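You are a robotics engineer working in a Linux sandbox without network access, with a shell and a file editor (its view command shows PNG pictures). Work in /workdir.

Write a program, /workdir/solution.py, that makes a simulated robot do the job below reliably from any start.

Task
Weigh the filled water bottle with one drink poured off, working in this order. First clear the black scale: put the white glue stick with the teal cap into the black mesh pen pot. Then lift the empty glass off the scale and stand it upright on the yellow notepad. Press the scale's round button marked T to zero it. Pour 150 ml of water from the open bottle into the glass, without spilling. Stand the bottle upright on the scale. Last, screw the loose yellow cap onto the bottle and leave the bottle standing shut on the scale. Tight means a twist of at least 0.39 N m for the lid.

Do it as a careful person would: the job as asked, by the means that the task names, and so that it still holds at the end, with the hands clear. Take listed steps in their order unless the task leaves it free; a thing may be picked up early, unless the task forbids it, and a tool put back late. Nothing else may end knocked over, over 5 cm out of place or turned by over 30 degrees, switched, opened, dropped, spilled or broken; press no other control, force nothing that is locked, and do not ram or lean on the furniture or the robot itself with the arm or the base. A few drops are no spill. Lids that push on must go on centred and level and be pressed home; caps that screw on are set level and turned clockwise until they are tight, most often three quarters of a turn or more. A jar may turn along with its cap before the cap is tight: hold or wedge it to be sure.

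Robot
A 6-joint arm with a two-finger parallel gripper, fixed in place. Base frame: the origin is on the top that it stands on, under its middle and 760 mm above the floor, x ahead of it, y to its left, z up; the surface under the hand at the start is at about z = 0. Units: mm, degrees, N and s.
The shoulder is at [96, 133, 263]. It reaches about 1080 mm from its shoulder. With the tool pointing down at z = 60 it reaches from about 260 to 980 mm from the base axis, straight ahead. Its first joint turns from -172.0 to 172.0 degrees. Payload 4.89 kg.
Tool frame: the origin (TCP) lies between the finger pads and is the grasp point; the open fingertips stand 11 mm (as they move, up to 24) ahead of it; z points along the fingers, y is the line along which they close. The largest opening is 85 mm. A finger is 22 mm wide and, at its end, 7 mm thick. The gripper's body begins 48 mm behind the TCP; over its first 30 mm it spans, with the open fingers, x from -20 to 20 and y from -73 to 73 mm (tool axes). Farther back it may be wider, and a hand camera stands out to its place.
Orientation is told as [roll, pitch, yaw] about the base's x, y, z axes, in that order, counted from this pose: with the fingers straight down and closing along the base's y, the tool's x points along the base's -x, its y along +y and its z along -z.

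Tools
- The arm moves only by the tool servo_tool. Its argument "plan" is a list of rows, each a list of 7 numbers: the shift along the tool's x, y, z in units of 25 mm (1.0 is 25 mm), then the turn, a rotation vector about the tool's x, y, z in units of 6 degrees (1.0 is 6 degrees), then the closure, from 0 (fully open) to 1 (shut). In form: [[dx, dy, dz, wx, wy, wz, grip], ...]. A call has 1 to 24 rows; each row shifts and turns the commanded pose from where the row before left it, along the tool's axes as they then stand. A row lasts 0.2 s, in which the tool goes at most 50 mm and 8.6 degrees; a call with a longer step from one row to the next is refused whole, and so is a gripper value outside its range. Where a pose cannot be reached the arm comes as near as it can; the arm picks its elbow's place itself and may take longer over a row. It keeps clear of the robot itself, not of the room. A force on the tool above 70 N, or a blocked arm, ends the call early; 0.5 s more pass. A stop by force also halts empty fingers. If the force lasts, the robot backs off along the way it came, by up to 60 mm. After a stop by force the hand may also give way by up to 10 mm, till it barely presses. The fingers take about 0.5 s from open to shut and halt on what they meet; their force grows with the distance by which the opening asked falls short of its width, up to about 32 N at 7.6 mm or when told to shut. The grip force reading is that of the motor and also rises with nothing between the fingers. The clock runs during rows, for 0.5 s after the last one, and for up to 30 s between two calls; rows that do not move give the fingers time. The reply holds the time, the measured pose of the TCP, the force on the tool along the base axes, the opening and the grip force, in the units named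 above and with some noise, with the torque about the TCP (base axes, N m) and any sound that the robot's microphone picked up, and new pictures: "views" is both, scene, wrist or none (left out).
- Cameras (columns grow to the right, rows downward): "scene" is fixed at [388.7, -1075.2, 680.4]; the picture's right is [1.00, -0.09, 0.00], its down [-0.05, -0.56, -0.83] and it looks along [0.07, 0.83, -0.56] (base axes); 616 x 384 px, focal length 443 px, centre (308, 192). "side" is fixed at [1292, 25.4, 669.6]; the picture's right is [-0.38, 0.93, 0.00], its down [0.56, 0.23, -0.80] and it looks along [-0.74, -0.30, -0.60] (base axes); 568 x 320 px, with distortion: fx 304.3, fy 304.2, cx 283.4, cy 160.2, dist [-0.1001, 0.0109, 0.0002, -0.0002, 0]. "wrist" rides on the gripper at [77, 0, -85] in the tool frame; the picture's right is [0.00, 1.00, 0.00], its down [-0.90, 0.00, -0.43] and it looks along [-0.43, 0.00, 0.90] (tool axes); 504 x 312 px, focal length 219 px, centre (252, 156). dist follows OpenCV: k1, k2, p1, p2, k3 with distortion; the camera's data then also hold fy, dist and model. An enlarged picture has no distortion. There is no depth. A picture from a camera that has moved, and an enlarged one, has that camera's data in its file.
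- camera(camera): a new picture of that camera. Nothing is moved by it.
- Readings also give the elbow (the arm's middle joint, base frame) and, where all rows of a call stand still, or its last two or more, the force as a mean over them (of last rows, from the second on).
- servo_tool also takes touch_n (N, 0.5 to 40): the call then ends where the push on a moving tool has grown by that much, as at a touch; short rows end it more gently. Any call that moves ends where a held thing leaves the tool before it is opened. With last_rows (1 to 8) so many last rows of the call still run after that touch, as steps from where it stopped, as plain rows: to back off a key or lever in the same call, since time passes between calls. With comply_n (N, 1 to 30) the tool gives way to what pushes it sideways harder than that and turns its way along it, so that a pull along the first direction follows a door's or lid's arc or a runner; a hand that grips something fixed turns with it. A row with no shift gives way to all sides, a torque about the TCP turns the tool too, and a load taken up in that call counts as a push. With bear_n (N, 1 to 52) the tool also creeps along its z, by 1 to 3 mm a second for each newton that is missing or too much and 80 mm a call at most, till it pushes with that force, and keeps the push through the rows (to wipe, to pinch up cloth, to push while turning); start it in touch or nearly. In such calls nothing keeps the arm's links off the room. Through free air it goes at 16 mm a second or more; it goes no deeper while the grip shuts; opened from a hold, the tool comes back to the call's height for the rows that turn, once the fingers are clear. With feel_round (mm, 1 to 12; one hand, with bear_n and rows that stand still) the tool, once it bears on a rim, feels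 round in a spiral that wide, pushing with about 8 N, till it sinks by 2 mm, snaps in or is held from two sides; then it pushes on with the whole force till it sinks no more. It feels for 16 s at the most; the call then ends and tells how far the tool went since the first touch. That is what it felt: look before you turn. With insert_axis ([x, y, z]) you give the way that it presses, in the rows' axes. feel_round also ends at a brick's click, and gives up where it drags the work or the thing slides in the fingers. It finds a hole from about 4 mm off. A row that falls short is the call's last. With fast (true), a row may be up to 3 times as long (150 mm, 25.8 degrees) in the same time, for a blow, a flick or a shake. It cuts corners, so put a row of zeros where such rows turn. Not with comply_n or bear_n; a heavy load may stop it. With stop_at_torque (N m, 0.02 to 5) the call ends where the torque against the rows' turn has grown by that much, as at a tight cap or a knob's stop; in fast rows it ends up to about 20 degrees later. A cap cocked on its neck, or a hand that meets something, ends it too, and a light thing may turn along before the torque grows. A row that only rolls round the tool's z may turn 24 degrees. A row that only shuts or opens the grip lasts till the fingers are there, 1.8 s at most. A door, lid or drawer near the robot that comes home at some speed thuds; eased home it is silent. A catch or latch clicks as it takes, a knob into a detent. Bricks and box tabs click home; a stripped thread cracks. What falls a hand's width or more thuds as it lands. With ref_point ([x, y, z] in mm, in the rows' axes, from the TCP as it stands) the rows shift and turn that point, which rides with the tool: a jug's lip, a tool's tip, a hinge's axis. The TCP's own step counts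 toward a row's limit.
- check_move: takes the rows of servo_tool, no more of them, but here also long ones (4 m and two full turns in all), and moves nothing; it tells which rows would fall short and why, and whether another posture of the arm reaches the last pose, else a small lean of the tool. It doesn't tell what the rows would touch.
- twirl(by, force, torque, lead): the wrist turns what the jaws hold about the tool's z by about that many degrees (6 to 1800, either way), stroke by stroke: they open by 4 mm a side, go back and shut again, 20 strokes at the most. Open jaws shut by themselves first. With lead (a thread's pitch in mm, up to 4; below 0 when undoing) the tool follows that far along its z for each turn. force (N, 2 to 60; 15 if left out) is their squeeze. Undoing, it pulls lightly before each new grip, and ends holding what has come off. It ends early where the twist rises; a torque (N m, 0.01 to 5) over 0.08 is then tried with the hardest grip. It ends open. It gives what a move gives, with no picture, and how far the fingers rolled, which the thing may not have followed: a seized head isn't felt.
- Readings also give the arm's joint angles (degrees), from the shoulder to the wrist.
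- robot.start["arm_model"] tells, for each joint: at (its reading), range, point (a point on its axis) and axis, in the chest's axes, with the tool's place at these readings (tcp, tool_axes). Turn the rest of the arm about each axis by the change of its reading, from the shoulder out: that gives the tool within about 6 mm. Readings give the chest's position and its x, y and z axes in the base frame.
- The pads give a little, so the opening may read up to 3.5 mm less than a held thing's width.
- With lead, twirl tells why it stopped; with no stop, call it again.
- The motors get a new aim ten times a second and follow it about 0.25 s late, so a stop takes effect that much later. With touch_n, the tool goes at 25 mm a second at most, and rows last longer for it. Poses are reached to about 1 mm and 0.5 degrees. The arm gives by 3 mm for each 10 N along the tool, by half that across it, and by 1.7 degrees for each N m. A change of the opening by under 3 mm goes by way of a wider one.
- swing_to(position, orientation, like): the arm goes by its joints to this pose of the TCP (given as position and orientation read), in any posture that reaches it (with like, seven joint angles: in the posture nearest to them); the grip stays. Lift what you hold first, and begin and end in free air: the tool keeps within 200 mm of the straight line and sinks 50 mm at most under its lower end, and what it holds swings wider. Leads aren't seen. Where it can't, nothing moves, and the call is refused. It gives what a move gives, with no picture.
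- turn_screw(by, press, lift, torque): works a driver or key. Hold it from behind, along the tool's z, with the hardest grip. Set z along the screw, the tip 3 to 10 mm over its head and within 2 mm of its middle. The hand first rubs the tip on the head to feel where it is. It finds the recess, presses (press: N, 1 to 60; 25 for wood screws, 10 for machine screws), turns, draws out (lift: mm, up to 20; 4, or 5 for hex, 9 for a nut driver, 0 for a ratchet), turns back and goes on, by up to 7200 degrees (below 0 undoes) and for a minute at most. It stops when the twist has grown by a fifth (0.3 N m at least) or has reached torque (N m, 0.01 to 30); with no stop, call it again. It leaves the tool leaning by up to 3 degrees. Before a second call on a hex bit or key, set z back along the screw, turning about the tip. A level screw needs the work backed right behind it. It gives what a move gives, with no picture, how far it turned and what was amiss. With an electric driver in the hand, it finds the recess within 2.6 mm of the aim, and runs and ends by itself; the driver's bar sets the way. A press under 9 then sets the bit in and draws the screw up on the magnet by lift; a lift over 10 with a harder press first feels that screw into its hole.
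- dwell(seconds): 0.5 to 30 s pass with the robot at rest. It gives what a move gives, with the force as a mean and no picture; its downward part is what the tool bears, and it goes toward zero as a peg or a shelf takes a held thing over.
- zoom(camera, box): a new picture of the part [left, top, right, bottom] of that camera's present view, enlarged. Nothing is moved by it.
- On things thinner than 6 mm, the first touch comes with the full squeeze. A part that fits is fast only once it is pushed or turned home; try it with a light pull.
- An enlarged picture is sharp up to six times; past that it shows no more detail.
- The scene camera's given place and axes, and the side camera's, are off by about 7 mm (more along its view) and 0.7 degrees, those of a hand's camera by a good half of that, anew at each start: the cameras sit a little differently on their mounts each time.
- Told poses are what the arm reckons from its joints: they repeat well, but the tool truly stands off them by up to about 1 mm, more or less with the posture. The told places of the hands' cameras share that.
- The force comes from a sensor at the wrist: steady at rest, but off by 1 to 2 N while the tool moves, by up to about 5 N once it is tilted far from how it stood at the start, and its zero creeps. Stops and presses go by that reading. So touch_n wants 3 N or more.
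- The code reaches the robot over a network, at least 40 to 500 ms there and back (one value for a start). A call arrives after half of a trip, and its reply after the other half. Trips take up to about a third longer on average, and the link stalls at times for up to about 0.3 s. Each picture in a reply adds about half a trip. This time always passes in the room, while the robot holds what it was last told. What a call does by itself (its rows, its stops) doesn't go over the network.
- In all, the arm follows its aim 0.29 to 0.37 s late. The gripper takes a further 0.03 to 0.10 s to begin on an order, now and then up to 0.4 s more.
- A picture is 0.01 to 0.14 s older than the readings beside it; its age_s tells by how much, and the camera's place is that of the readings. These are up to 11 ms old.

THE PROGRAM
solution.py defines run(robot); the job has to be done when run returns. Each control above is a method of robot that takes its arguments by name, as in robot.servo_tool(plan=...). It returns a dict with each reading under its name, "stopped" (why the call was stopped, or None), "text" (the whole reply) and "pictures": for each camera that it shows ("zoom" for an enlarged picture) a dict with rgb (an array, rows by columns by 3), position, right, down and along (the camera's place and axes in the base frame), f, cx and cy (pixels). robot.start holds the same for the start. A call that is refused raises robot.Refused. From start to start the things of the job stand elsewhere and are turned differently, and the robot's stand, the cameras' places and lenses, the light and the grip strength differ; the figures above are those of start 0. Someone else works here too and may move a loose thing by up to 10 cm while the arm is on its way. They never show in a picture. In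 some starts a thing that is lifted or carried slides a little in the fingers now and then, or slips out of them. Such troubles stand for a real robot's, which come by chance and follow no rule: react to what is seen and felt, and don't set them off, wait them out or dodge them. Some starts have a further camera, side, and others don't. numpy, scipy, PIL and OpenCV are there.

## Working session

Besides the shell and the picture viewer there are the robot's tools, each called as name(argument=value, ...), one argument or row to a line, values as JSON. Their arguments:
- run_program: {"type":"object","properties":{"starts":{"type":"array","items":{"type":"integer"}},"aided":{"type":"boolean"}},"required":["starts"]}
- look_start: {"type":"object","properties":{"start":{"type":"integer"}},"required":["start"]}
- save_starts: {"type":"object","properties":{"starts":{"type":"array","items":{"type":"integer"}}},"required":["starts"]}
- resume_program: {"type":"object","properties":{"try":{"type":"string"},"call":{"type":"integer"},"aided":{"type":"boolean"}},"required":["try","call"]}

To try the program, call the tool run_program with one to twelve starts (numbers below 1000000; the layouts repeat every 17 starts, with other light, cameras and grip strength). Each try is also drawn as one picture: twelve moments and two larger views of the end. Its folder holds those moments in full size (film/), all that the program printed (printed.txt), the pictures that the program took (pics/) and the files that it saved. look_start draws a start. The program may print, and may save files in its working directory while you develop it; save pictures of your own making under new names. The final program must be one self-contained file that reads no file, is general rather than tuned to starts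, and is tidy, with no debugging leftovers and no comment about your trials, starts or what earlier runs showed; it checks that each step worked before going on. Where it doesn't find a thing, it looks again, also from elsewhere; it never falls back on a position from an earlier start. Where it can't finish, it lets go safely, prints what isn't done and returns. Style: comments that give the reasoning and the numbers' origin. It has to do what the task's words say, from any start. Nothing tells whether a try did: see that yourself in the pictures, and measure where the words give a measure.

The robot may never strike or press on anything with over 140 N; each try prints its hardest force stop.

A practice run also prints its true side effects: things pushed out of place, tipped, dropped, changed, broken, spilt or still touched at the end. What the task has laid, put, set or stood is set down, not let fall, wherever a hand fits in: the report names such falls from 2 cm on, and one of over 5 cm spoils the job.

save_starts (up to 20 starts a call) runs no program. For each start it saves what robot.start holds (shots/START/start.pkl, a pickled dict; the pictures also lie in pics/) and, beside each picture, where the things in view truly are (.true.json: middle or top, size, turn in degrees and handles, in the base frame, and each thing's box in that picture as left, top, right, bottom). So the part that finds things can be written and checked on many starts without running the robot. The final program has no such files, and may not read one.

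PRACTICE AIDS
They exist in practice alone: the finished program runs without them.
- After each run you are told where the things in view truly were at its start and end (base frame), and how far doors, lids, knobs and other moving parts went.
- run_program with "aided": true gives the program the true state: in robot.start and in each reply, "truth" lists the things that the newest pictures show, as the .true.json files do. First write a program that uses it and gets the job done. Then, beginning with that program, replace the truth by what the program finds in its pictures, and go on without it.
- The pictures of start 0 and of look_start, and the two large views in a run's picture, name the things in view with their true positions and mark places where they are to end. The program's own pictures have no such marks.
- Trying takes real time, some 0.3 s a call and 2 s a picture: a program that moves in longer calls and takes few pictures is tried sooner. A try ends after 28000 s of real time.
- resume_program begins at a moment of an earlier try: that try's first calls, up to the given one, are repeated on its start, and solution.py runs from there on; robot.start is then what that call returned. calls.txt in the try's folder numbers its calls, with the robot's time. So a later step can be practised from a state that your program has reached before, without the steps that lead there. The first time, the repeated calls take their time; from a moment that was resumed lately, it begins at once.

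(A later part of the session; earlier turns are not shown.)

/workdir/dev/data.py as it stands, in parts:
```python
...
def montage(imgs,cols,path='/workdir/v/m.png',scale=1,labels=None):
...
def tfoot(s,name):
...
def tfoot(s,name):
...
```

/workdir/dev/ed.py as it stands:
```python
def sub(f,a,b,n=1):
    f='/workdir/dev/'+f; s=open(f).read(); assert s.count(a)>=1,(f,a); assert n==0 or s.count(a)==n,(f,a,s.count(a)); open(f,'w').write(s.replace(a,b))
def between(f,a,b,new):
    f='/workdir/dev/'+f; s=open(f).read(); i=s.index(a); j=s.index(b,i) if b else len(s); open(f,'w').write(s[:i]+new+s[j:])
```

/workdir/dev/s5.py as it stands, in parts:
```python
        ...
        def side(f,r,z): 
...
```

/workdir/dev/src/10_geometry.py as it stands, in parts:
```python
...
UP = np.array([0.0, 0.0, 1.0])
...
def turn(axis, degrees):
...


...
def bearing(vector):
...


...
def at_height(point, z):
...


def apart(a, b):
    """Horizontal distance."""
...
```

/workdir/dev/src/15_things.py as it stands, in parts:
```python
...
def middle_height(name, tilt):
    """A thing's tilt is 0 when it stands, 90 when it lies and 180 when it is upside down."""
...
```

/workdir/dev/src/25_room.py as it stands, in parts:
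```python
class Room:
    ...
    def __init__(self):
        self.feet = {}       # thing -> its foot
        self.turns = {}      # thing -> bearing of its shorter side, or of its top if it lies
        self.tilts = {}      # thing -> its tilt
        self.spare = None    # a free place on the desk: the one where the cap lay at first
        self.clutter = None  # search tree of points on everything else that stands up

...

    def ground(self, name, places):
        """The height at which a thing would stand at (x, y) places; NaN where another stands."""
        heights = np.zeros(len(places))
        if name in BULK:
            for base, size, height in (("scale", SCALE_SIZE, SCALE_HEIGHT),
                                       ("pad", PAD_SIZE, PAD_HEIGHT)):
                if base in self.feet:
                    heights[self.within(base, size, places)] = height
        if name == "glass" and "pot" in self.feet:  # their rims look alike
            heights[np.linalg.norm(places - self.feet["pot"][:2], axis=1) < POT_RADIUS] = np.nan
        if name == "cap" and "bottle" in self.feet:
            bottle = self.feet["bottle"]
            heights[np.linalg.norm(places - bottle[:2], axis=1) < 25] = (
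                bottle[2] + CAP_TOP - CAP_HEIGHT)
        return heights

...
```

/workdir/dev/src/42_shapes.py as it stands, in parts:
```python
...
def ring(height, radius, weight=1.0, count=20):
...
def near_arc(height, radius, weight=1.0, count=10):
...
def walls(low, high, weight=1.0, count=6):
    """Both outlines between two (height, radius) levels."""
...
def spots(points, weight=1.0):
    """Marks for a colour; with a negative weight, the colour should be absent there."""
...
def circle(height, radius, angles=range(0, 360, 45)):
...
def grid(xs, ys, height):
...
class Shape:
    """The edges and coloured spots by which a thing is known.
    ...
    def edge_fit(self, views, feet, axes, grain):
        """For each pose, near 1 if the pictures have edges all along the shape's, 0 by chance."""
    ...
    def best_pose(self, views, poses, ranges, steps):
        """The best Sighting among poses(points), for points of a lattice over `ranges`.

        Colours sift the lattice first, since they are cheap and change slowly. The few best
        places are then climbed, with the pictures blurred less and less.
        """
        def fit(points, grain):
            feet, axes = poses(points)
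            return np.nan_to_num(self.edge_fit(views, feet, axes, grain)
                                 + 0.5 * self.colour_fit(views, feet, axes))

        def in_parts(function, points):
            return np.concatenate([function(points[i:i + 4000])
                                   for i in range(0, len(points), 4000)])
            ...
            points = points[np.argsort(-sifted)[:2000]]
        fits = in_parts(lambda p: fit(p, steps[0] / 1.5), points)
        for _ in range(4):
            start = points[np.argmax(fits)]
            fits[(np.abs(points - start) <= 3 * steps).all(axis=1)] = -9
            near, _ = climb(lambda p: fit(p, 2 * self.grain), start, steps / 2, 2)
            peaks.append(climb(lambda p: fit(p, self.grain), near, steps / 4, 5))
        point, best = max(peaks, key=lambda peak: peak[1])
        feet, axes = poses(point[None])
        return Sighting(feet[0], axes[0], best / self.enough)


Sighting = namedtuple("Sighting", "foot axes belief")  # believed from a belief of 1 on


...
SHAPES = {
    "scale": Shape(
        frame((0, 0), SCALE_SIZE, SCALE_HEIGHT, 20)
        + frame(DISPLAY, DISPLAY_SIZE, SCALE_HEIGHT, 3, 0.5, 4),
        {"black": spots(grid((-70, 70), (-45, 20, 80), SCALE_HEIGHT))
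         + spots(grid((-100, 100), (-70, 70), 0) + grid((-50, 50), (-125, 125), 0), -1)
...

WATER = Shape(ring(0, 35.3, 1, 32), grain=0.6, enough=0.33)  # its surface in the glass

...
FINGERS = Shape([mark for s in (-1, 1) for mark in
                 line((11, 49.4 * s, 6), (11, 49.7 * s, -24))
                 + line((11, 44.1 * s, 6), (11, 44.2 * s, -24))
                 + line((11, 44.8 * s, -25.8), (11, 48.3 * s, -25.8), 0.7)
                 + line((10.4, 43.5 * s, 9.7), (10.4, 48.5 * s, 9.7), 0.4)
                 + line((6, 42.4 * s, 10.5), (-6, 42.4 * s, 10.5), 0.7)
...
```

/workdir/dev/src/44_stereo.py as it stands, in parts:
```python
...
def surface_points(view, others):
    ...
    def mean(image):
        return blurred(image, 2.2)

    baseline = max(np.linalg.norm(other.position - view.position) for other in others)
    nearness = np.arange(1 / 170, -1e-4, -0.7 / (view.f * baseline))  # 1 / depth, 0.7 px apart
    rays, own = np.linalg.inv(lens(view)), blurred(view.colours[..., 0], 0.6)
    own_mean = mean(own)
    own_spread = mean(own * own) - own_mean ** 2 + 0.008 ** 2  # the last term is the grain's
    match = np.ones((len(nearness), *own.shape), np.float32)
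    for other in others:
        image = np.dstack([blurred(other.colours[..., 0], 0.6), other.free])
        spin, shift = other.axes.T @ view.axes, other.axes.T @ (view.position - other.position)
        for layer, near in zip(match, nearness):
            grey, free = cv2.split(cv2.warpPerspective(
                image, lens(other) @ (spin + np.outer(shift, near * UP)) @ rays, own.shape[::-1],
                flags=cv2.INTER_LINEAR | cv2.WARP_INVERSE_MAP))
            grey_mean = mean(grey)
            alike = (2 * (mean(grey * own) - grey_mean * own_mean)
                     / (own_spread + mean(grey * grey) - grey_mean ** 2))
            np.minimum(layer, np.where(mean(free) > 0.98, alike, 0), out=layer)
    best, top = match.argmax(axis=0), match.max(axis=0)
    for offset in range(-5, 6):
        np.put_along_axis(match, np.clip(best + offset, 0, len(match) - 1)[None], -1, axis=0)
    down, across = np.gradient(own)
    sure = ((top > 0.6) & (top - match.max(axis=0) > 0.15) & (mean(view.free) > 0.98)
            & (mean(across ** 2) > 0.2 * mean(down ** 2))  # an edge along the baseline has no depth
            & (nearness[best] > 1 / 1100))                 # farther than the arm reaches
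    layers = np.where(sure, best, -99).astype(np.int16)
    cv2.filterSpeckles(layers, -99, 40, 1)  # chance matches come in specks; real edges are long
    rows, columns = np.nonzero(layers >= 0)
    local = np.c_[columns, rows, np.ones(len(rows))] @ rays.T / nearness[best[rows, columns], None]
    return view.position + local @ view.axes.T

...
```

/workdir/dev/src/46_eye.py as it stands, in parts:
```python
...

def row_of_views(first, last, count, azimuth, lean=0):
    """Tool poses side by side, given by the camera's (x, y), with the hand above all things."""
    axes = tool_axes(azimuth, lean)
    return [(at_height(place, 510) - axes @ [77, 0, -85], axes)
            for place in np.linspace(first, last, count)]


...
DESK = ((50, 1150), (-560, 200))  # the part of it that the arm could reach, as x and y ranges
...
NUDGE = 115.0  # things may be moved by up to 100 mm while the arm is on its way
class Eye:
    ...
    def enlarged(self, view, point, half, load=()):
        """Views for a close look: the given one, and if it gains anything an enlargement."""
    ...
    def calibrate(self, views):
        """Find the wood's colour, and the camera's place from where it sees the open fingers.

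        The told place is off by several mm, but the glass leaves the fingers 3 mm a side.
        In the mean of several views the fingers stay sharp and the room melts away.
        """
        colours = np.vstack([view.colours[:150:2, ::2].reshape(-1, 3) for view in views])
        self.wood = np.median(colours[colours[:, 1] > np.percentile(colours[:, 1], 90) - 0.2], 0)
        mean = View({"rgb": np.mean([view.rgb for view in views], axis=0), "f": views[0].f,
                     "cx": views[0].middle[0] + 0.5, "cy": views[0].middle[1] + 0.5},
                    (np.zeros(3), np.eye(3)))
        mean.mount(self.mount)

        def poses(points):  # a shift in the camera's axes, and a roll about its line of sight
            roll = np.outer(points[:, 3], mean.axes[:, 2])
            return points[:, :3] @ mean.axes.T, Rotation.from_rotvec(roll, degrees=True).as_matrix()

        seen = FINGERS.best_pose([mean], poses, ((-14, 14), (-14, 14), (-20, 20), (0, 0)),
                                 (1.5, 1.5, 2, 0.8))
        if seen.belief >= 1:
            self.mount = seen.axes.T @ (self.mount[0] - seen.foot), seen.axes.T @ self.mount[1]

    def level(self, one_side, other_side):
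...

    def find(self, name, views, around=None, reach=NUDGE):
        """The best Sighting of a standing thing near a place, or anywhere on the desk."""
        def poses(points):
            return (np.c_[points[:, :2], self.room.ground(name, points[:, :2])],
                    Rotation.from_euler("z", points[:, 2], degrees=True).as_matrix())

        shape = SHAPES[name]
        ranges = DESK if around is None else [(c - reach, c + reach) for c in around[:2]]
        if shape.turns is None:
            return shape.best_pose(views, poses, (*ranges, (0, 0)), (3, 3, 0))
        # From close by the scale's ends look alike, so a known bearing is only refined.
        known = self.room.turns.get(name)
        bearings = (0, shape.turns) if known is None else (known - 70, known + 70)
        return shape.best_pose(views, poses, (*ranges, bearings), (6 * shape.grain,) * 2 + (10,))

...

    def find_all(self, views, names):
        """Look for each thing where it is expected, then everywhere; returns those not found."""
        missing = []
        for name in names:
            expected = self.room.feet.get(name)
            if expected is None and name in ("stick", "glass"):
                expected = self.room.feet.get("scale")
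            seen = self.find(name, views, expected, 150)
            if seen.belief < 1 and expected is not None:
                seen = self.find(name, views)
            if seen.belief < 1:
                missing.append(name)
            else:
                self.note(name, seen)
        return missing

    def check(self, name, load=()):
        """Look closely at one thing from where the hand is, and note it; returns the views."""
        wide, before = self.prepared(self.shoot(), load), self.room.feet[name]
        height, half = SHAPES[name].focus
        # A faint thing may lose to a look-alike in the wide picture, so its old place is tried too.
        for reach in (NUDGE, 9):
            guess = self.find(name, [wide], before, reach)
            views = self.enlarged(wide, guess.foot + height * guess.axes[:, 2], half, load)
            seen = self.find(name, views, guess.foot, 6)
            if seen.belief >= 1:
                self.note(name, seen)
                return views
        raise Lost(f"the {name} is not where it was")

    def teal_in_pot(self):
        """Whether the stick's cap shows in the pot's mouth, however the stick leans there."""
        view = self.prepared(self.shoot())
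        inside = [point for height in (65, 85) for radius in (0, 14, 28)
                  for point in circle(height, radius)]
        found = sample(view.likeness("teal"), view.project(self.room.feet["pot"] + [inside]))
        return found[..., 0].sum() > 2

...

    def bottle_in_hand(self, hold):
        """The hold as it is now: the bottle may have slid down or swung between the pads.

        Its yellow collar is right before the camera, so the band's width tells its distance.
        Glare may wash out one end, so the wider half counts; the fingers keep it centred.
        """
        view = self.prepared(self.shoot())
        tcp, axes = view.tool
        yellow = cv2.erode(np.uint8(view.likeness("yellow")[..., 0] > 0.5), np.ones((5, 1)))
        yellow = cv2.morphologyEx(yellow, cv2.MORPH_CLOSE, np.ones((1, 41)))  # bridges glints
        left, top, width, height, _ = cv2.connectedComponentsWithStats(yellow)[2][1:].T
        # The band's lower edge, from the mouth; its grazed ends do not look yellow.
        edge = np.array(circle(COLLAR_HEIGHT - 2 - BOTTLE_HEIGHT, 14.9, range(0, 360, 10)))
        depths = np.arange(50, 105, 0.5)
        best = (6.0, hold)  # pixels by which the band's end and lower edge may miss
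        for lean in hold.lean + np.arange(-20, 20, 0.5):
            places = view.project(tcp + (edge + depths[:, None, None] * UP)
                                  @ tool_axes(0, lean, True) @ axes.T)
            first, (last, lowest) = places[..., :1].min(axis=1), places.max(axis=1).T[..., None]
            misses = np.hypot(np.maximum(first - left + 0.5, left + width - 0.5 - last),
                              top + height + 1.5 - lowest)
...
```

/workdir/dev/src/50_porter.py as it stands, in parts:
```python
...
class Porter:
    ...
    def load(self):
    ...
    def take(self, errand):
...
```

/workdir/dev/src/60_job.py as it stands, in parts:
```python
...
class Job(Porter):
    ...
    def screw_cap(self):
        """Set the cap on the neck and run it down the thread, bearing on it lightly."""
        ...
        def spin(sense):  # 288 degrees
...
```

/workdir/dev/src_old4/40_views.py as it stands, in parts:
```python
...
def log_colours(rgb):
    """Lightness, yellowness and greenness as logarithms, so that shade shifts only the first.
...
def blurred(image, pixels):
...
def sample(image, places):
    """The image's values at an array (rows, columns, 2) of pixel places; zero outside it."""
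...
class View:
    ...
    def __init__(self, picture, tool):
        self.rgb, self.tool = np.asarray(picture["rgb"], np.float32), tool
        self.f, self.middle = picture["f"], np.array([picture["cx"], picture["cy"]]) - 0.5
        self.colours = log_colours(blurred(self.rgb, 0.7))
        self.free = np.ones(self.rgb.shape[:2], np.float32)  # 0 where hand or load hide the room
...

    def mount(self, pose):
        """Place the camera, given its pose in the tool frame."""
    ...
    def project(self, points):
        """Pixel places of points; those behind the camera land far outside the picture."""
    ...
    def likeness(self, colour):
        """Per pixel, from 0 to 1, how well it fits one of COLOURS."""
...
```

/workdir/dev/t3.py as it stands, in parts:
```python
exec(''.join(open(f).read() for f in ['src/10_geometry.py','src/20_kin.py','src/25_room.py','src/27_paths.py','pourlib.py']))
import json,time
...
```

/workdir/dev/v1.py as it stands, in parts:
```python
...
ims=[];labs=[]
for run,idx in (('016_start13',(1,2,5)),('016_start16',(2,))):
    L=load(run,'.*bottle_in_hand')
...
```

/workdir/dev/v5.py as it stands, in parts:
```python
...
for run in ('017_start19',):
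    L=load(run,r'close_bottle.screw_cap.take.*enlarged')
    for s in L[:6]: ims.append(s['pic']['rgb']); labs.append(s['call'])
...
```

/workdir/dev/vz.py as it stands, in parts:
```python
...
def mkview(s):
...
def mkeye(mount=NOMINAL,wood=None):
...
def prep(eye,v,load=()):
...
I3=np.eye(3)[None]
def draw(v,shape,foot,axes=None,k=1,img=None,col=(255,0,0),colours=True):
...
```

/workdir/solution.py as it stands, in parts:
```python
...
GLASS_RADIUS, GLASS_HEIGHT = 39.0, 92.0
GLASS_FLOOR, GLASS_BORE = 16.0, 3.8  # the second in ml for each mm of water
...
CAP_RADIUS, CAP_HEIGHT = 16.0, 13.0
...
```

View /workdir/v/m.png

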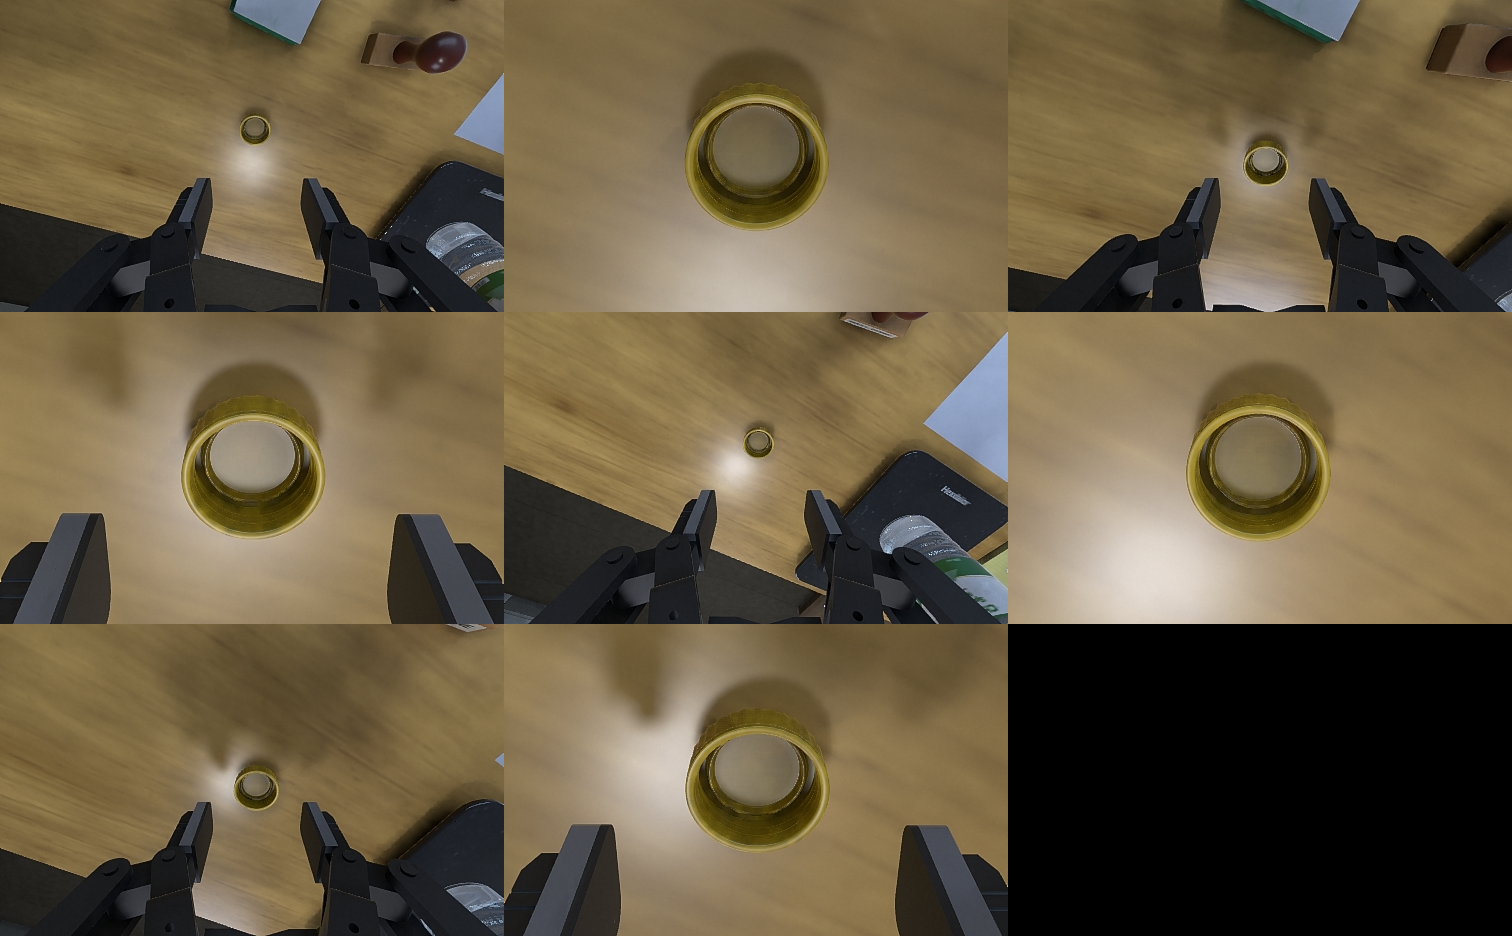

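```bash
cd /workdir/dev; grep -h -c "" /dev/null; for d in ../runs/01[3-7]*; do grep -H -E "held thing left|TROUBLE Dropped" $d/log.txt 2>/dev/null | grep -v TROUBLE | awk -F: '{print $1": "$2$3}' | cut -c9-150; done | grep -v "w [1-9]" ; cat > e_1.py <<'E'
from ed import *
# ---- shapes ----
sub('src/42_shapes.py','''        """The best Sighting among poses(points), for points of a lattice over `ranges`.

        Colours sift the lattice first, since they are cheap and change slowly. The few best
        places are then climbed, with the pictures blurred less and less.
        """''','''        """The point of a lattice over `ranges` whose poses(points) fits best, and the belief in it.

        Colours sift the lattice first, since they are cheap and change slowly. The few best
        places are then climbed, with the pictures blurred less and less. A belief of 1 will do.
        """''')
sub('src/42_shapes.py','''        feet, axes = poses(point[None])
        return Sighting(feet[0], axes[0], best / self.enough)


Sighting = namedtuple("Sighting", "foot axes belief")  # believed from a belief of 1 on
''','''        return point, best / self.enough
''')
sub('src/42_shapes.py','''WATER = Shape(''','''# The other tilts in which a thing may come to rest after a fall. On its edge, the cap looks
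# nearly the same from either side. Upside down it shows its open end and its pale liner.
FALLEN = {
    "stick": {90: SHAPES["stick"]},
    "glass": {90: SHAPES["glass"]},
    "cap": {90: Shape(near_arc(0.5, CAP_RADIUS) + near_arc(12, 15.6)
                      + walls((2, CAP_RADIUS), (11, CAP_RADIUS), 0.7, 3),
                      {"yellow": spots(circle(4, 16, range(-60, 61, 30))
                                       + circle(9, 16, range(-60, 61, 30)))
                       + spots(circle(6.5, 24, (-90, 90)) + [(16, 0, -14), (16, 0, 27)], -1)},
                      grain=0.5, enough=0.6),
            180: Shape(ring(12.5, 15.8) + ring(12.8, 13.6, 0.7) + near_arc(1.5, 15.6, 0.4)
                       + [mark for mark in ring(3, 10.3, 1.2) if math.cos(mark[2]) < 0.1],
                       {"yellow": spots(circle(CAP_HEIGHT, 14.7) + grid([15], (-5, 5), 6))
                        + spots(circle(5, 26), -1) + spots(grid((-6, -2), (-4, 4), 3), -0.5)},
                       grain=0.5, enough=0.5)},
}

WATER = Shape(''')
# ---- eye ----
sub('src/46_eye.py','''        seen = FINGERS.best_pose([mean], poses, ((-14, 14), (-14, 14), (-20, 20), (0, 0)),
                                 (1.5, 1.5, 2, 0.8))
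        if seen.belief >= 1:
            self.mount = seen.axes.T @ (self.mount[0] - seen.foot), seen.axes.T @ self.mount[1]
''','''        point, belief = FINGERS.best_pose([mean], poses, ((-14, 14), (-14, 14), (-20, 20), (0, 0)),
                                          (1.5, 1.5, 2, 0.8))
        if belief >= 1:
            (shift,), (spin,) = poses(point[None])
            self.mount = spin.T @ (self.mount[0] - shift), spin.T @ self.mount[1]
''')
between('src/46_eye.py','    def find(self, name','    def find_all','''    def find_tilted(self, name, tilt, views, ranges):
        """The best Sighting of a thing with a given tilt, within x and y ranges."""
        def poses(points):
            feet = np.c_[points[:, :2], self.room.ground(name, points[:, :2], tilt)]
            axes = Rotation.from_euler("z", points[:, 2], degrees=True).as_matrix()
            if tilt == 90:
                radius, length = SIZES[name]
                axes = axes @ turn([0, 1, 0], 90)
                feet += radius * UP - length / 2 * axes[:, :, 2]
            return feet, axes

        shape = FALLEN[name][tilt] if tilt else SHAPES[name]
        if tilt == 90 or shape.turns:
            # From close by a thing's ends may look alike, so a known bearing is only refined.
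            known = self.room.turns.get(name)
            bearings = (0, shape.turns or 360) if known is None else (known - 70, known + 70)
            steps = (5, 5, 15) if tilt else (6 * shape.grain, 6 * shape.grain, 10)
        else:
            bearings, steps = (0, 0), (3, 3, 0)
        point, belief = shape.best_pose(views, poses, (*ranges, bearings), steps)
        foot = at_height(point, self.room.ground(name, point[None, :2], tilt)[0])
        return Sighting(foot, point[2] if steps[2] else None, tilt, belief)

    def find(self, name, views, around=None, reach=NUDGE):
        """The best Sighting of a thing near a place, or anywhere on the desk."""
        ranges = DESK if around is None else [(c - reach, c + reach) for c in around[:2]]
        tilts = [0, *FALLEN.get(name, ())] if name in self.room.upset else [0]
        return max((self.find_tilted(name, tilt, views, ranges) for tilt in tilts),
                   key=lambda seen: seen.belief)

    def note(self, name, seen):
        room = self.room
        room.feet[name], room.turns[name], room.tilts[name] = seen.foot, seen.turn, seen.tilt

''')
sub('src/46_eye.py','''            views = self.enlarged(wide, guess.foot + height * guess.axes[:, 2], half, load)
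''','''            middle = guess.foot + (middle_height(name, guess.tilt) if guess.tilt else height) * UP
            views = self.enlarged(wide, middle, half, load)
''')
between('src/46_eye.py','    def teal_in_pot','    def bottle_in_hand','''    def stick_in_pot(self, views):
        """Whether most views show teal at one point inside the pot, however the stick leans."""
        inside = [point for height in range(15, 90, 10) for radius in (0, 12, 20, 27)
                  for point in circle(height, radius, range(0, 360, 20))]
        teal, seen = sum(sample(view.likeness("teal"), view.project(self.room.feet["pot"] + [inside]))
                         for view in views)[0].T
        return np.sort(teal / (seen + 0.25))[-3]

    def water_in_glass(self, load):
        """Millilitres in the glass, from the height of the water's edge; 0 if none shows."""
        views, foot = self.check("glass", load), self.room.feet["glass"]
        (level,), belief = WATER.best_pose(
            views, lambda points: (foot + points * UP, np.tile(np.eye(3), (len(points), 1, 1))),
            [(GLASS_FLOOR + 12, GLASS_HEIGHT - 20)], [1.0])
        return (level - GLASS_FLOOR) * GLASS_BORE if belief >= 1 else 0.0

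''')
sub('src/46_eye.py','''def row_of_views(''','''Sighting = namedtuple("Sighting", "foot turn tilt belief")


def row_of_views(''')
sub('src/25_room.py','''    def ground(self, name, places):
        """The height at which a thing would stand at (x, y) places; NaN where another stands."""''','''    def ground(self, name, places, tilt):
        """The height at which a thing would rest at (x, y) places; NaN where another stands."""''')
sub('src/25_room.py','''                bottle[2] + CAP_TOP - CAP_HEIGHT)''','''                np.nan if tilt else bottle[2] + CAP_TOP - CAP_HEIGHT)''')
sub('src/25_room.py','''        self.spare = None ''','''        self.upset = set()   # things that may have fallen over
        self.spare = None ''')
# ---- memory ----
sub('src/40_views.py','''        self.rgb, self.tool = np.asarray(picture["rgb"], np.float32), tool
''','''        self.rgb, self.tool = picture["rgb"], tool
''')
sub('src/40_views.py','log_colours(blurred(self.rgb, 0.7))','log_colours(blurred(np.float32(self.rgb), 0.7))')
sub('src/44_stereo.py','match = np.ones((len(nearness), *own.shape), np.float32)','match = np.full((len(nearness), *own.shape), 100, np.uint8)  # in per cent')
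sub('src/44_stereo.py','''            np.minimum(layer, np.where(mean(free) > 0.98, alike, 0), out=layer)''','''            np.minimum(layer, np.uint8(100 * np.clip(alike, 0, 1) * (mean(free) > 0.98)), out=layer)''')
sub('src/44_stereo.py','[None], -1, axis=0)','[None], 0, axis=0)')
sub('src/44_stereo.py','(top > 0.6) & (top - match.max(axis=0) > 0.15)','(top >= 60) & (top - match.max(axis=0) > 15)')
E
python3 e_1.py; grep -n "astype\|float32" src/40_views.py
```

```text
0
017_start19/log.txt: 242 459.8 sv  17 p 330.3,-302,204.8 o 0.4,0.3,-61.6 F 0.4,-0.2,-0.4 M 0.02,0.06,-0.02 w 0.0 32.5 | heard thud stopped in 
017_start22/log.txt: 49 105.3 sv  15 p 916.5,-259,238.2 o 0.3,44.9,170.1 F -0.6,-2,-1.1 M 0.21,-0.2,0.22 w 0.0 26.5 | heard thud stopped in ro
31:    return cv2.remap(image, places.astype(np.float32), None, cv2.INTER_LINEAR)
49:        self.colours = log_colours(blurred(np.float32(self.rgb), 0.7))
50:        self.free = np.ones(self.rgb.shape[:2], np.float32)  # 0 where hand or load hide the room
61:            corners = self.project(self.tool[0] + part @ self.tool[1].T).astype(np.int32)
78:            smooth = blurred(self.colours * np.float32([1, 0.8, 1.2]), 0.6 * blur)
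92:            self.maps[colour] = np.dstack([fits * self.free, self.free]).astype(np.float32)
```

```bash
cd /workdir/dev; grep -H -E "held thing left|thud" ../runs/01[1-7]*/log.txt | awk '{ for(i=1;i<=NF;i++) if($i=="w" && $(i+1)<8) print }' | cut -c9-140; cat > s20.py <<'E'
exec(open('vz.py').read())
import time
# upright vs upturned vs on-edge beliefs on all close looks at the cap
for run in ['017_start19','017_start18','017_start20','017_start21','017_start23','017_start24','017_start25','017_start26','017_start27','016_start11','016_start12','016_start13','016_start14']:
    S=[s for s in load(run,'close_bottle.screw_cap.take.*') if s['cam']=='wrist']
    for a,b in zip(S[::2],S[1::2]):
        if not b['zoom']: continue
        eye=mkeye(a['mount'],a['wood']); eye.room.feet=dict(a['feet']); eye.room.turns={k:v for k,v in a['turns'].items() if k in('scale','pad')}
        V=[prep(eye,mkview(s)) for s in (a,b)]
        t=tfoot(a,'cap'); r=[(c-6,c+6) for c in t[:2]]; R=[(c-115,c+115) for c in t[:2]]
        t0=time.time()
        print(run,a['call'],'tilt',a['truth']['lid']['tilt'],*['%d: %.2f (%.1f) wide %.2f |'%(k,s.belief,apart(s.foot,t),w.belief) for k in (0,90,180) for s,w in [(eye.find_tilted('cap',k,V,r),eye.find_tilted('cap',k,V[:1],R))]],'%.1fs'%(time.time()-t0))
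E
python3 s20.py
```

```text
012_start0/log.txt:67 58.8 sv  12 p 913.5,-437,131.9 o 0,-14.9,-40.1 F 0.5,-0.7,0.7 M 0.12,0.1,-0.01 w 0.0 25.0 | stopped in row 12:
013_start0/log.txt:90 85.6 sv  13 p 880.7,-228.9,160.6 o -0.2,0.1,-20.2 F -0.5,-0.1,-0.3 M 0,-0.07,-0.01 w 0.0 25.5 | stopped in row
013_start6/log.txt:175 244.5 sv  18 p 499.3,-377.4,268.3 o 0.1,0.1,38 F 0,0.8,0.9 M -0.1,0.01,0 w 0.0 30.1 | heard: thud stopped in 
017_start19/log.txt:67 121.6 sv  7 p 559.4,-374.9,133.8 o -0.6,-0.2,-50.1 F 0.5,0.6,2.8 M 0.04,0.04,-0.03 w 0.0 32.7 | stopped in ro
017_start19/log.txt:185 332.1 sv  17 p 447.9,-378.5,257.6 o 0.5,-0.1,39.5 F 0.7,0,0 M 0.01,0.1,0 w 0.0 34.9 | heard: thud stopped in
017_start19/log.txt:242 459.8 sv  17 p 330.3,-302,204.8 o 0.4,0.3,-61.6 F 0.4,-0.2,-0.4 M 0.02,0.06,-0.02 w 0.0 32.5 | heard: thud s
017_start22/log.txt:49 105.3 sv  15 p 916.5,-259,238.2 o 0.3,44.9,170.1 F -0.6,-2,-1.1 M 0.21,-0.2,0.22 w 0.0 26.5 | heard: thud sto
017_start19 175 tilt 0 0: 2.12 (0.5) wide 1.88 | 90: 0.90 (4.1) wide 0.92 | 180: 1.27 (1.7) wide 1.17 | 0.5s
017_start19 178 tilt 0 0: 2.03 (0.6) wide 1.89 | 90: 0.72 (5.8) wide 0.61 | 180: 1.48 (2.0) wide 1.33 | 0.5s
017_start19 215 tilt 180 0: 1.57 (1.5) wide 1.43 | 90: 0.79 (4.0) wide 0.73 | 180: 1.66 (1.1) wide 1.47 | 0.5s
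017_start19 218 tilt 180 0: 1.61 (1.0) wide 1.45 | 90: 0.91 (4.2) wide 0.88 | 180: 1.68 (1.9) wide 1.52 | 0.5s
017_start19 272 tilt 180 0: 1.54 (1.0) wide 1.38 | 90: 0.85 (3.3) wide 0.74 | 180: 1.71 (0.6) wide 1.47 | 0.5s
017_start19 275 tilt 180 0: 1.58 (1.1) wide 1.46 | 90: 0.88 (3.6) wide 0.80 | 180: 1.79 (1.1) wide 1.58 | 0.5s
017_start19 331 tilt 180 0: 1.56 (1.2) wide 1.49 | 90: 0.74 (4.2) wide 0.67 | 180: 1.77 (1.1) wide 1.53 | 0.5s
017_start19 334 tilt 180 0: 1.60 (1.0) wide 1.48 | 90: 0.88 (3.4) wide 0.82 | 180: 1.81 (1.2) wide 1.60 | 0.6s
017_start18 138 tilt 0 0: 2.03 (0.3) wide 1.81 | 90: 0.87 (4.0) wide 0.84 | 180: 1.28 (1.8) wide 1.17 | 0.6s
017_start18 141 tilt 0 0: 1.99 (0.9) wide 1.81 | 90: 0.73 (5.8) wide 0.65 | 180: 1.40 (2.3) wide 1.29 | 0.6s
017_start20 137 tilt 0 0: 1.98 (0.8) wide 1.76 | 90: 0.84 (4.8) wide 0.80 | 180: 1.30 (1.5) wide 1.23 | 0.5s
017_start20 140 tilt 0 0: 1.91 (0.7) wide 1.71 | 90: 0.68 (6.5) wide 0.58 | 180: 1.44 (2.0) wide 1.31 | 0.5s
017_start21 132 tilt 0 0: 2.12 (0.8) wide 1.84 | 90: 0.82 (4.7) wide 0.76 | 180: 1.34 (0.9) wide 1.21 | 0.5s
017_start21 135 tilt 0 0: 1.97 (0.6) wide 1.74 | 90: 0.58 (7.9) wide 0.55 | 180: 1.48 (1.1) wide 1.31 | 0.5s
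017_start23 131 tilt 0 0: 2.02 (0.3) wide 1.75 | 90: 0.86 (3.9) wide 0.84 | 180: 1.19 (0.9) wide 1.09 | 0.5s
017_start23 134 tilt 0 0: 1.90 (0.5) wide 1.71 | 90: 0.65 (8.6) wide 0.54 | 180: 1.39 (1.1) wide 1.30 | 0.5s
017_start24 137 tilt 0 0: 2.08 (0.7) wide 1.78 | 90: 0.95 (4.5) wide 0.93 | 180: 1.20 (2.1) wide 1.13 | 0.5s
017_start24 140 tilt 0 0: 2.15 (1.0) wide 1.82 | 90: 1.06 (9.5) wide 0.96 | 180: 1.10 (2.3) wide 1.07 | 0.6s
017_start25 135 tilt 0 0: 2.09 (0.2) wide 1.82 | 90: 0.95 (3.7) wide 0.90 | 180: 1.21 (1.4) wide 1.07 | 0.5s
017_start25 138 tilt 0 0: 2.08 (0.2) wide 1.89 | 90: 0.84 (9.2) wide 0.74 | 180: 1.25 (1.6) wide 1.19 | 0.5s
017_start26 132 tilt 0 0: 2.06 (0.1) wide 1.84 | 90: 0.88 (4.0) wide 0.85 | 180: 1.25 (1.2) wide 1.13 | 0.5s
017_start26 135 tilt 0 0: 1.99 (0.7) wide 1.80 | 90: 0.71 (6.2) wide 0.62 | 180: 1.37 (0.9) wide 1.28 | 0.5s
017_start27 135 tilt 0 0: 2.09 (0.5) wide 1.81 | 90: 0.89 (3.4) wide 0.89 | 180: 1.23 (0.8) wide 1.10 | 0.5s
017_start27 138 tilt 0 0: 2.01 (0.8) wide 1.83 | 90: 0.65 (8.0) wide 0.59 | 180: 1.42 (0.8) wide 1.32 | 0.6s
016_start11 136 tilt 0 0: 1.99 (0.4) wide 1.74 | 90: 0.86 (2.8) wide 0.82 | 180: 1.21 (1.2) wide 1.10 | 0.5s
016_start11 139 tilt 0 0: 1.94 (0.8) wide 1.74 | 90: 0.70 (5.5) wide 0.61 | 180: 1.35 (0.8) wide 1.25 | 0.5s
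016_start12 132 tilt 0 0: 2.11 (0.6) wide 1.87 | 90: 0.97 (3.7) wide 0.94 | 180: 1.24 (1.2) wide 1.13 | 0.5s
016_start12 135 tilt 0 0: 2.03 (0.6) wide 1.83 | 90: 0.77 (5.7) wide 0.66 | 180: 1.40 (2.0) wide 1.27 | 0.5s
016_start14 136 tilt 0 0: 2.09 (0.2) wide 1.82 | 90: 1.03 (3.1) wide 1.00 | 180: 1.31 (1.2) wide 1.27 | 0.5s
016_start14 139 tilt 0 0: 2.09 (0.2) wide 1.86 | 90: 0.95 (7.2) wide 0.91 | 180: 1.24 (1.2) wide 1.19 | 0.5s
```

```bash
cd /workdir/dev; cat > s21.py <<'E'
exec(open('vz.py').read())
ims=[]
for run,call in [('017_start19',216),('017_start19',219),('017_start19',276),('017_start19',176),('017_start20',141),('017_start24',141)]:
    s=[s for s in load(run,'close_bottle.screw_cap.take.*') if s['call']==call][0]
    eye=mkeye(s['mount'],s['wood']); v=prep(eye,mkview(s)); t=tfoot(s,'cap'); k=s['truth']['lid']['tilt']
    seen=eye.find_tilted('cap',k,[v],[(c-6,c+6) for c in t[:2]])
    c=v.project(seen.foot+7*UP).astype(int); 
    sh=FALLEN['cap'][k] if k else SHAPES['cap']
    crop=lambda im,k:im[max(k*(c[1]-90),0):k*(c[1]+90),k*(c[0]-90):k*(c[0]+90)]
    ims.append(crop(draw(v,sh,seen.foot,k=2),2))
    ims.append(crop(cv2.resize(v.likeness('yellow')[...,0]*255,None,fx=2,fy=2),2))
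montage(ims,4)
E
python3 s21.py
```

```text
(no output)
```

View /workdir/v/m.png

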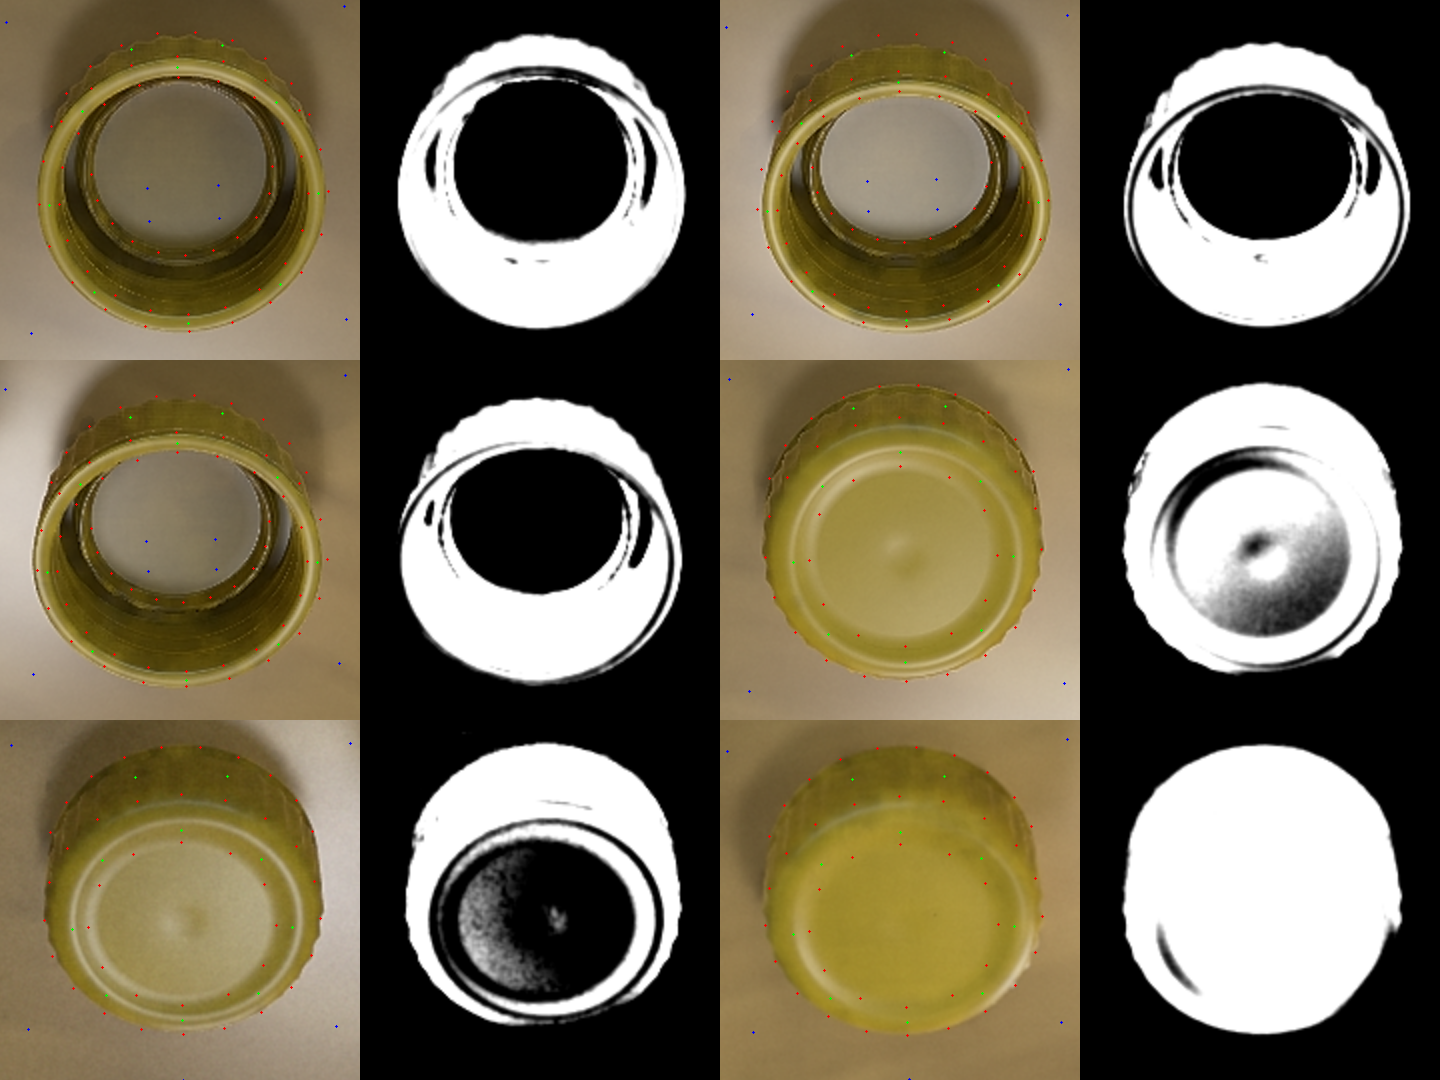

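```bash
cd /workdir/dev; cat > s22.py <<'E'
exec(open('vz.py').read())
for run in ['017_start19','017_start18','017_start20','017_start21','017_start23','017_start24','017_start25','017_start26','017_start27','016_start11','016_start12','016_start14','016_start15','016_start16']:
    out=[]
    for s in load(run,'close_bottle.screw_cap.take.*enlarged'):
        eye=mkeye(s['mount'],s['wood']); v=prep(eye,mkview(s)); t=tfoot(s,'cap'); k=s['truth']['lid']['tilt']
        seen=eye.find_tilted('cap',k,[v],[(c-6,c+6) for c in t[:2]])
        P=np.array(circle(3 if k else 13,4))+seen.foot
        out.append('%d %s'%(k,np.round(np.median(sample(v.colours,v.project(P[None]))[0],axis=0)-v.wood,2)))
    print(run,*out)
# refine upturned shape
S=[s for s in load('017_start19','close_bottle.screw_cap.take.*enlarged') if s['truth']['lid']['tilt']]
V=[]
for s in S:
    eye=mkeye(s['mount'],s['wood']); v=prep(eye,mkview(s)); V.append((v,eye.find_tilted('cap',180,[v],[(c-6,c+6) for c in tfoot(s,'cap')[:2]]).foot))
for h in (1.5,3,4.5,12.5):
    print(h,[(r,round(float(np.mean([Shape([m for m in ring(h,r) if h>10 or math.cos(m[2])<0.1]).edge_fit([v],f[None],I3,.5)[0] for v,f in V])),2)) for r in np.arange(9,16.6,.5)])
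for h in (.5,1.5,3):
    print(h,[(r,round(float(np.mean([Shape(near_arc(h,r)).edge_fit([v],f[None],I3,.5)[0] for v,f in V])),2)) for r in np.arange(13,16.6,.5)])
E
python3 s22.py | sed 's/np.float64//g'
```

```text
017_start19 0 [0.17 0.1  0.1 ] 0 [ 0.27 -0.12  0.04] 180 [-0.1  -0.18  0.01] 180 [ 0.31 -0.36 -0.02] 180 [ 0.02 -0.16  0.01] 180 [ 0.09 -0.25 -0.01] 180 [ 0.02 -0.16  0.01] 180 [ 0.1  -0.25 -0.  ]
017_start18 0 [0.22 0.05 0.08] 0 [ 0.3  -0.08  0.05]
017_start20 0 [ 0.25 -0.01  0.07] 0 [ 0.28 -0.13  0.04]
017_start21 0 [ 0.27 -0.01  0.09] 0 [ 0.4  -0.21  0.05]
017_start23 0 [0.18 0.05 0.1 ] 0 [ 0.31 -0.13  0.05]
017_start24 0 [0.08 0.45 0.21] 0 [-0.01  0.52  0.23]
017_start25 0 [0.19 0.12 0.1 ] 0 [0.18 0.04 0.08]
017_start26 0 [0.18 0.04 0.1 ] 0 [ 0.37 -0.1   0.07]
017_start27 0 [0.23 0.07 0.09] 0 [ 0.24 -0.09  0.05]
016_start11 0 [0.17 0.08 0.09] 0 [ 0.36 -0.06  0.06]
016_start12 0 [0.13 0.11 0.1 ] 0 [ 0.36 -0.06  0.06]
016_start14 0 [-0.15  0.73  0.31] 0 [-0.27  0.71  0.3 ]
016_start15
016_start16 0 [0.22 0.06 0.09] 0 [ 0.21 -0.05  0.06]
1.5 [((9.0), 0.28), ((9.5), 0.52), ((10.0), 0.65), ((10.5), 0.58), ((11.0), 0.45), ((11.5), 0.49), ((12.0), 0.53), ((12.5), 0.42), ((13.0), 0.32), ((13.5), 0.32), ((14.0), 0.36), ((14.5), 0.34), ((15.0), 0.29), ((15.5), 0.29), ((16.0), 0.28), ((16.5), 0.28)]
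3 [((9.0), 0.49), ((9.5), 0.66), ((10.0), 0.6), ((10.5), 0.45), ((11.0), 0.43), ((11.5), 0.55), ((12.0), 0.48), ((12.5), 0.33), ((13.0), 0.32), ((13.5), 0.38), ((14.0), 0.36), ((14.5), 0.28), ((15.0), 0.26), ((15.5), 0.29), ((16.0), 0.3), ((16.5), 0.32)]
4.5 [((9.0), 0.61), ((9.5), 0.59), ((10.0), 0.45), ((10.5), 0.42), ((11.0), 0.51), ((11.5), 0.49), ((12.0), 0.35), ((12.5), 0.33), ((13.0), 0.37), ((13.5), 0.35), ((14.0), 0.29), ((14.5), 0.26), ((15.0), 0.28), ((15.5), 0.31), ((16.0), 0.34), ((16.5), 0.39)]
12.5 [((9.0), 0.18), ((9.5), 0.18), ((10.0), 0.18), ((10.5), 0.18), ((11.0), 0.18), ((11.5), 0.21), ((12.0), 0.23), ((12.5), 0.27), ((13.0), 0.39), ((13.5), 0.56), ((14.0), 0.59), ((14.5), 0.5), ((15.0), 0.48), ((15.5), 0.49), ((16.0), 0.41), ((16.5), 0.26)]
0.5 [((13.0), 0.26), ((13.5), 0.26), ((14.0), 0.39), ((14.5), 0.5), ((15.0), 0.46), ((15.5), 0.3), ((16.0), 0.16), ((16.5), 0.1)]
1.5 [((13.0), 0.29), ((13.5), 0.24), ((14.0), 0.3), ((14.5), 0.46), ((15.0), 0.52), ((15.5), 0.41), ((16.0), 0.22), ((16.5), 0.11)]
3 [((13.0), 0.36), ((13.5), 0.27), ((14.0), 0.23), ((14.5), 0.32), ((15.0), 0.49), ((15.5), 0.53), ((16.0), 0.37), ((16.5), 0.18)]
```

```bash
cd /workdir/dev; cat > s22.py <<'E'
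exec(open('vz.py').read())
for run in ['017_start19','017_start18','017_start20','017_start21','017_start23','017_start24','017_start25','017_start26','017_start27','016_start11','016_start12','016_start14','016_start15','016_start16']:
    out=[]
    for s in load(run,'close_bottle.screw_cap.take.*enlarged'):
        eye=mkeye(s['mount'],s['wood']); v=prep(eye,mkview(s)); t=tfoot(s,'cap'); k=s['truth']['lid']['tilt']
        seen=eye.find_tilted('cap',k,[v],[(c-6,c+6) for c in t[:2]])
        b=bearing(v.position-seen.foot)
        P=np.array(circle(13,8,b+np.arange(140,221,20)))+seen.foot
        out.append('%d %s'%(k,np.round(np.median(sample(v.colours,v.project(P[None]))[0],axis=0)-v.wood,2)))
    print(run,*out)
E
python3 s22.py | sed 's/np.float64//g'
```

```text
017_start19 0 [ 0.28 -0.03  0.06] 0 [ 0.24 -0.05  0.06] 180 [-1.03  0.69  0.24] 180 [-1.07  0.78  0.32] 180 [-0.68  0.47  0.18] 180 [-1.04  0.94  0.34] 180 [-1.01  0.63  0.23] 180 [-0.98  0.99  0.34]
017_start18 0 [ 0.32 -0.06  0.06] 0 [ 0.26 -0.01  0.07]
017_start20 0 [ 0.32 -0.09  0.05] 0 [ 0.22 -0.05  0.05]
017_start21 0 [ 0.36 -0.12  0.06] 0 [ 0.36 -0.17  0.05]
017_start23 0 [ 0.26 -0.08  0.07] 0 [ 0.27 -0.07  0.06]
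017_start24 0 [0.09 0.47 0.21] 0 [-0.01  0.53  0.23]
017_start25 0 [0.25 0.04 0.08] 0 [0.17 0.09 0.09]
017_start26 0 [ 0.29 -0.06  0.07] 0 [ 0.32 -0.02  0.08]
017_start27 0 [ 0.33 -0.03  0.06] 0 [ 0.2  -0.02  0.07]
016_start11 0 [ 0.24 -0.01  0.07] 0 [0.33 0.   0.07]
016_start12 0 [0.21 0.03 0.08] 0 [0.32 0.02 0.08]
016_start14 0 [-0.16  0.72  0.31] 0 [-0.3   0.73  0.31]
016_start15
016_start16 0 [ 0.32 -0.03  0.06] 0 [0.17 0.02 0.07]
```

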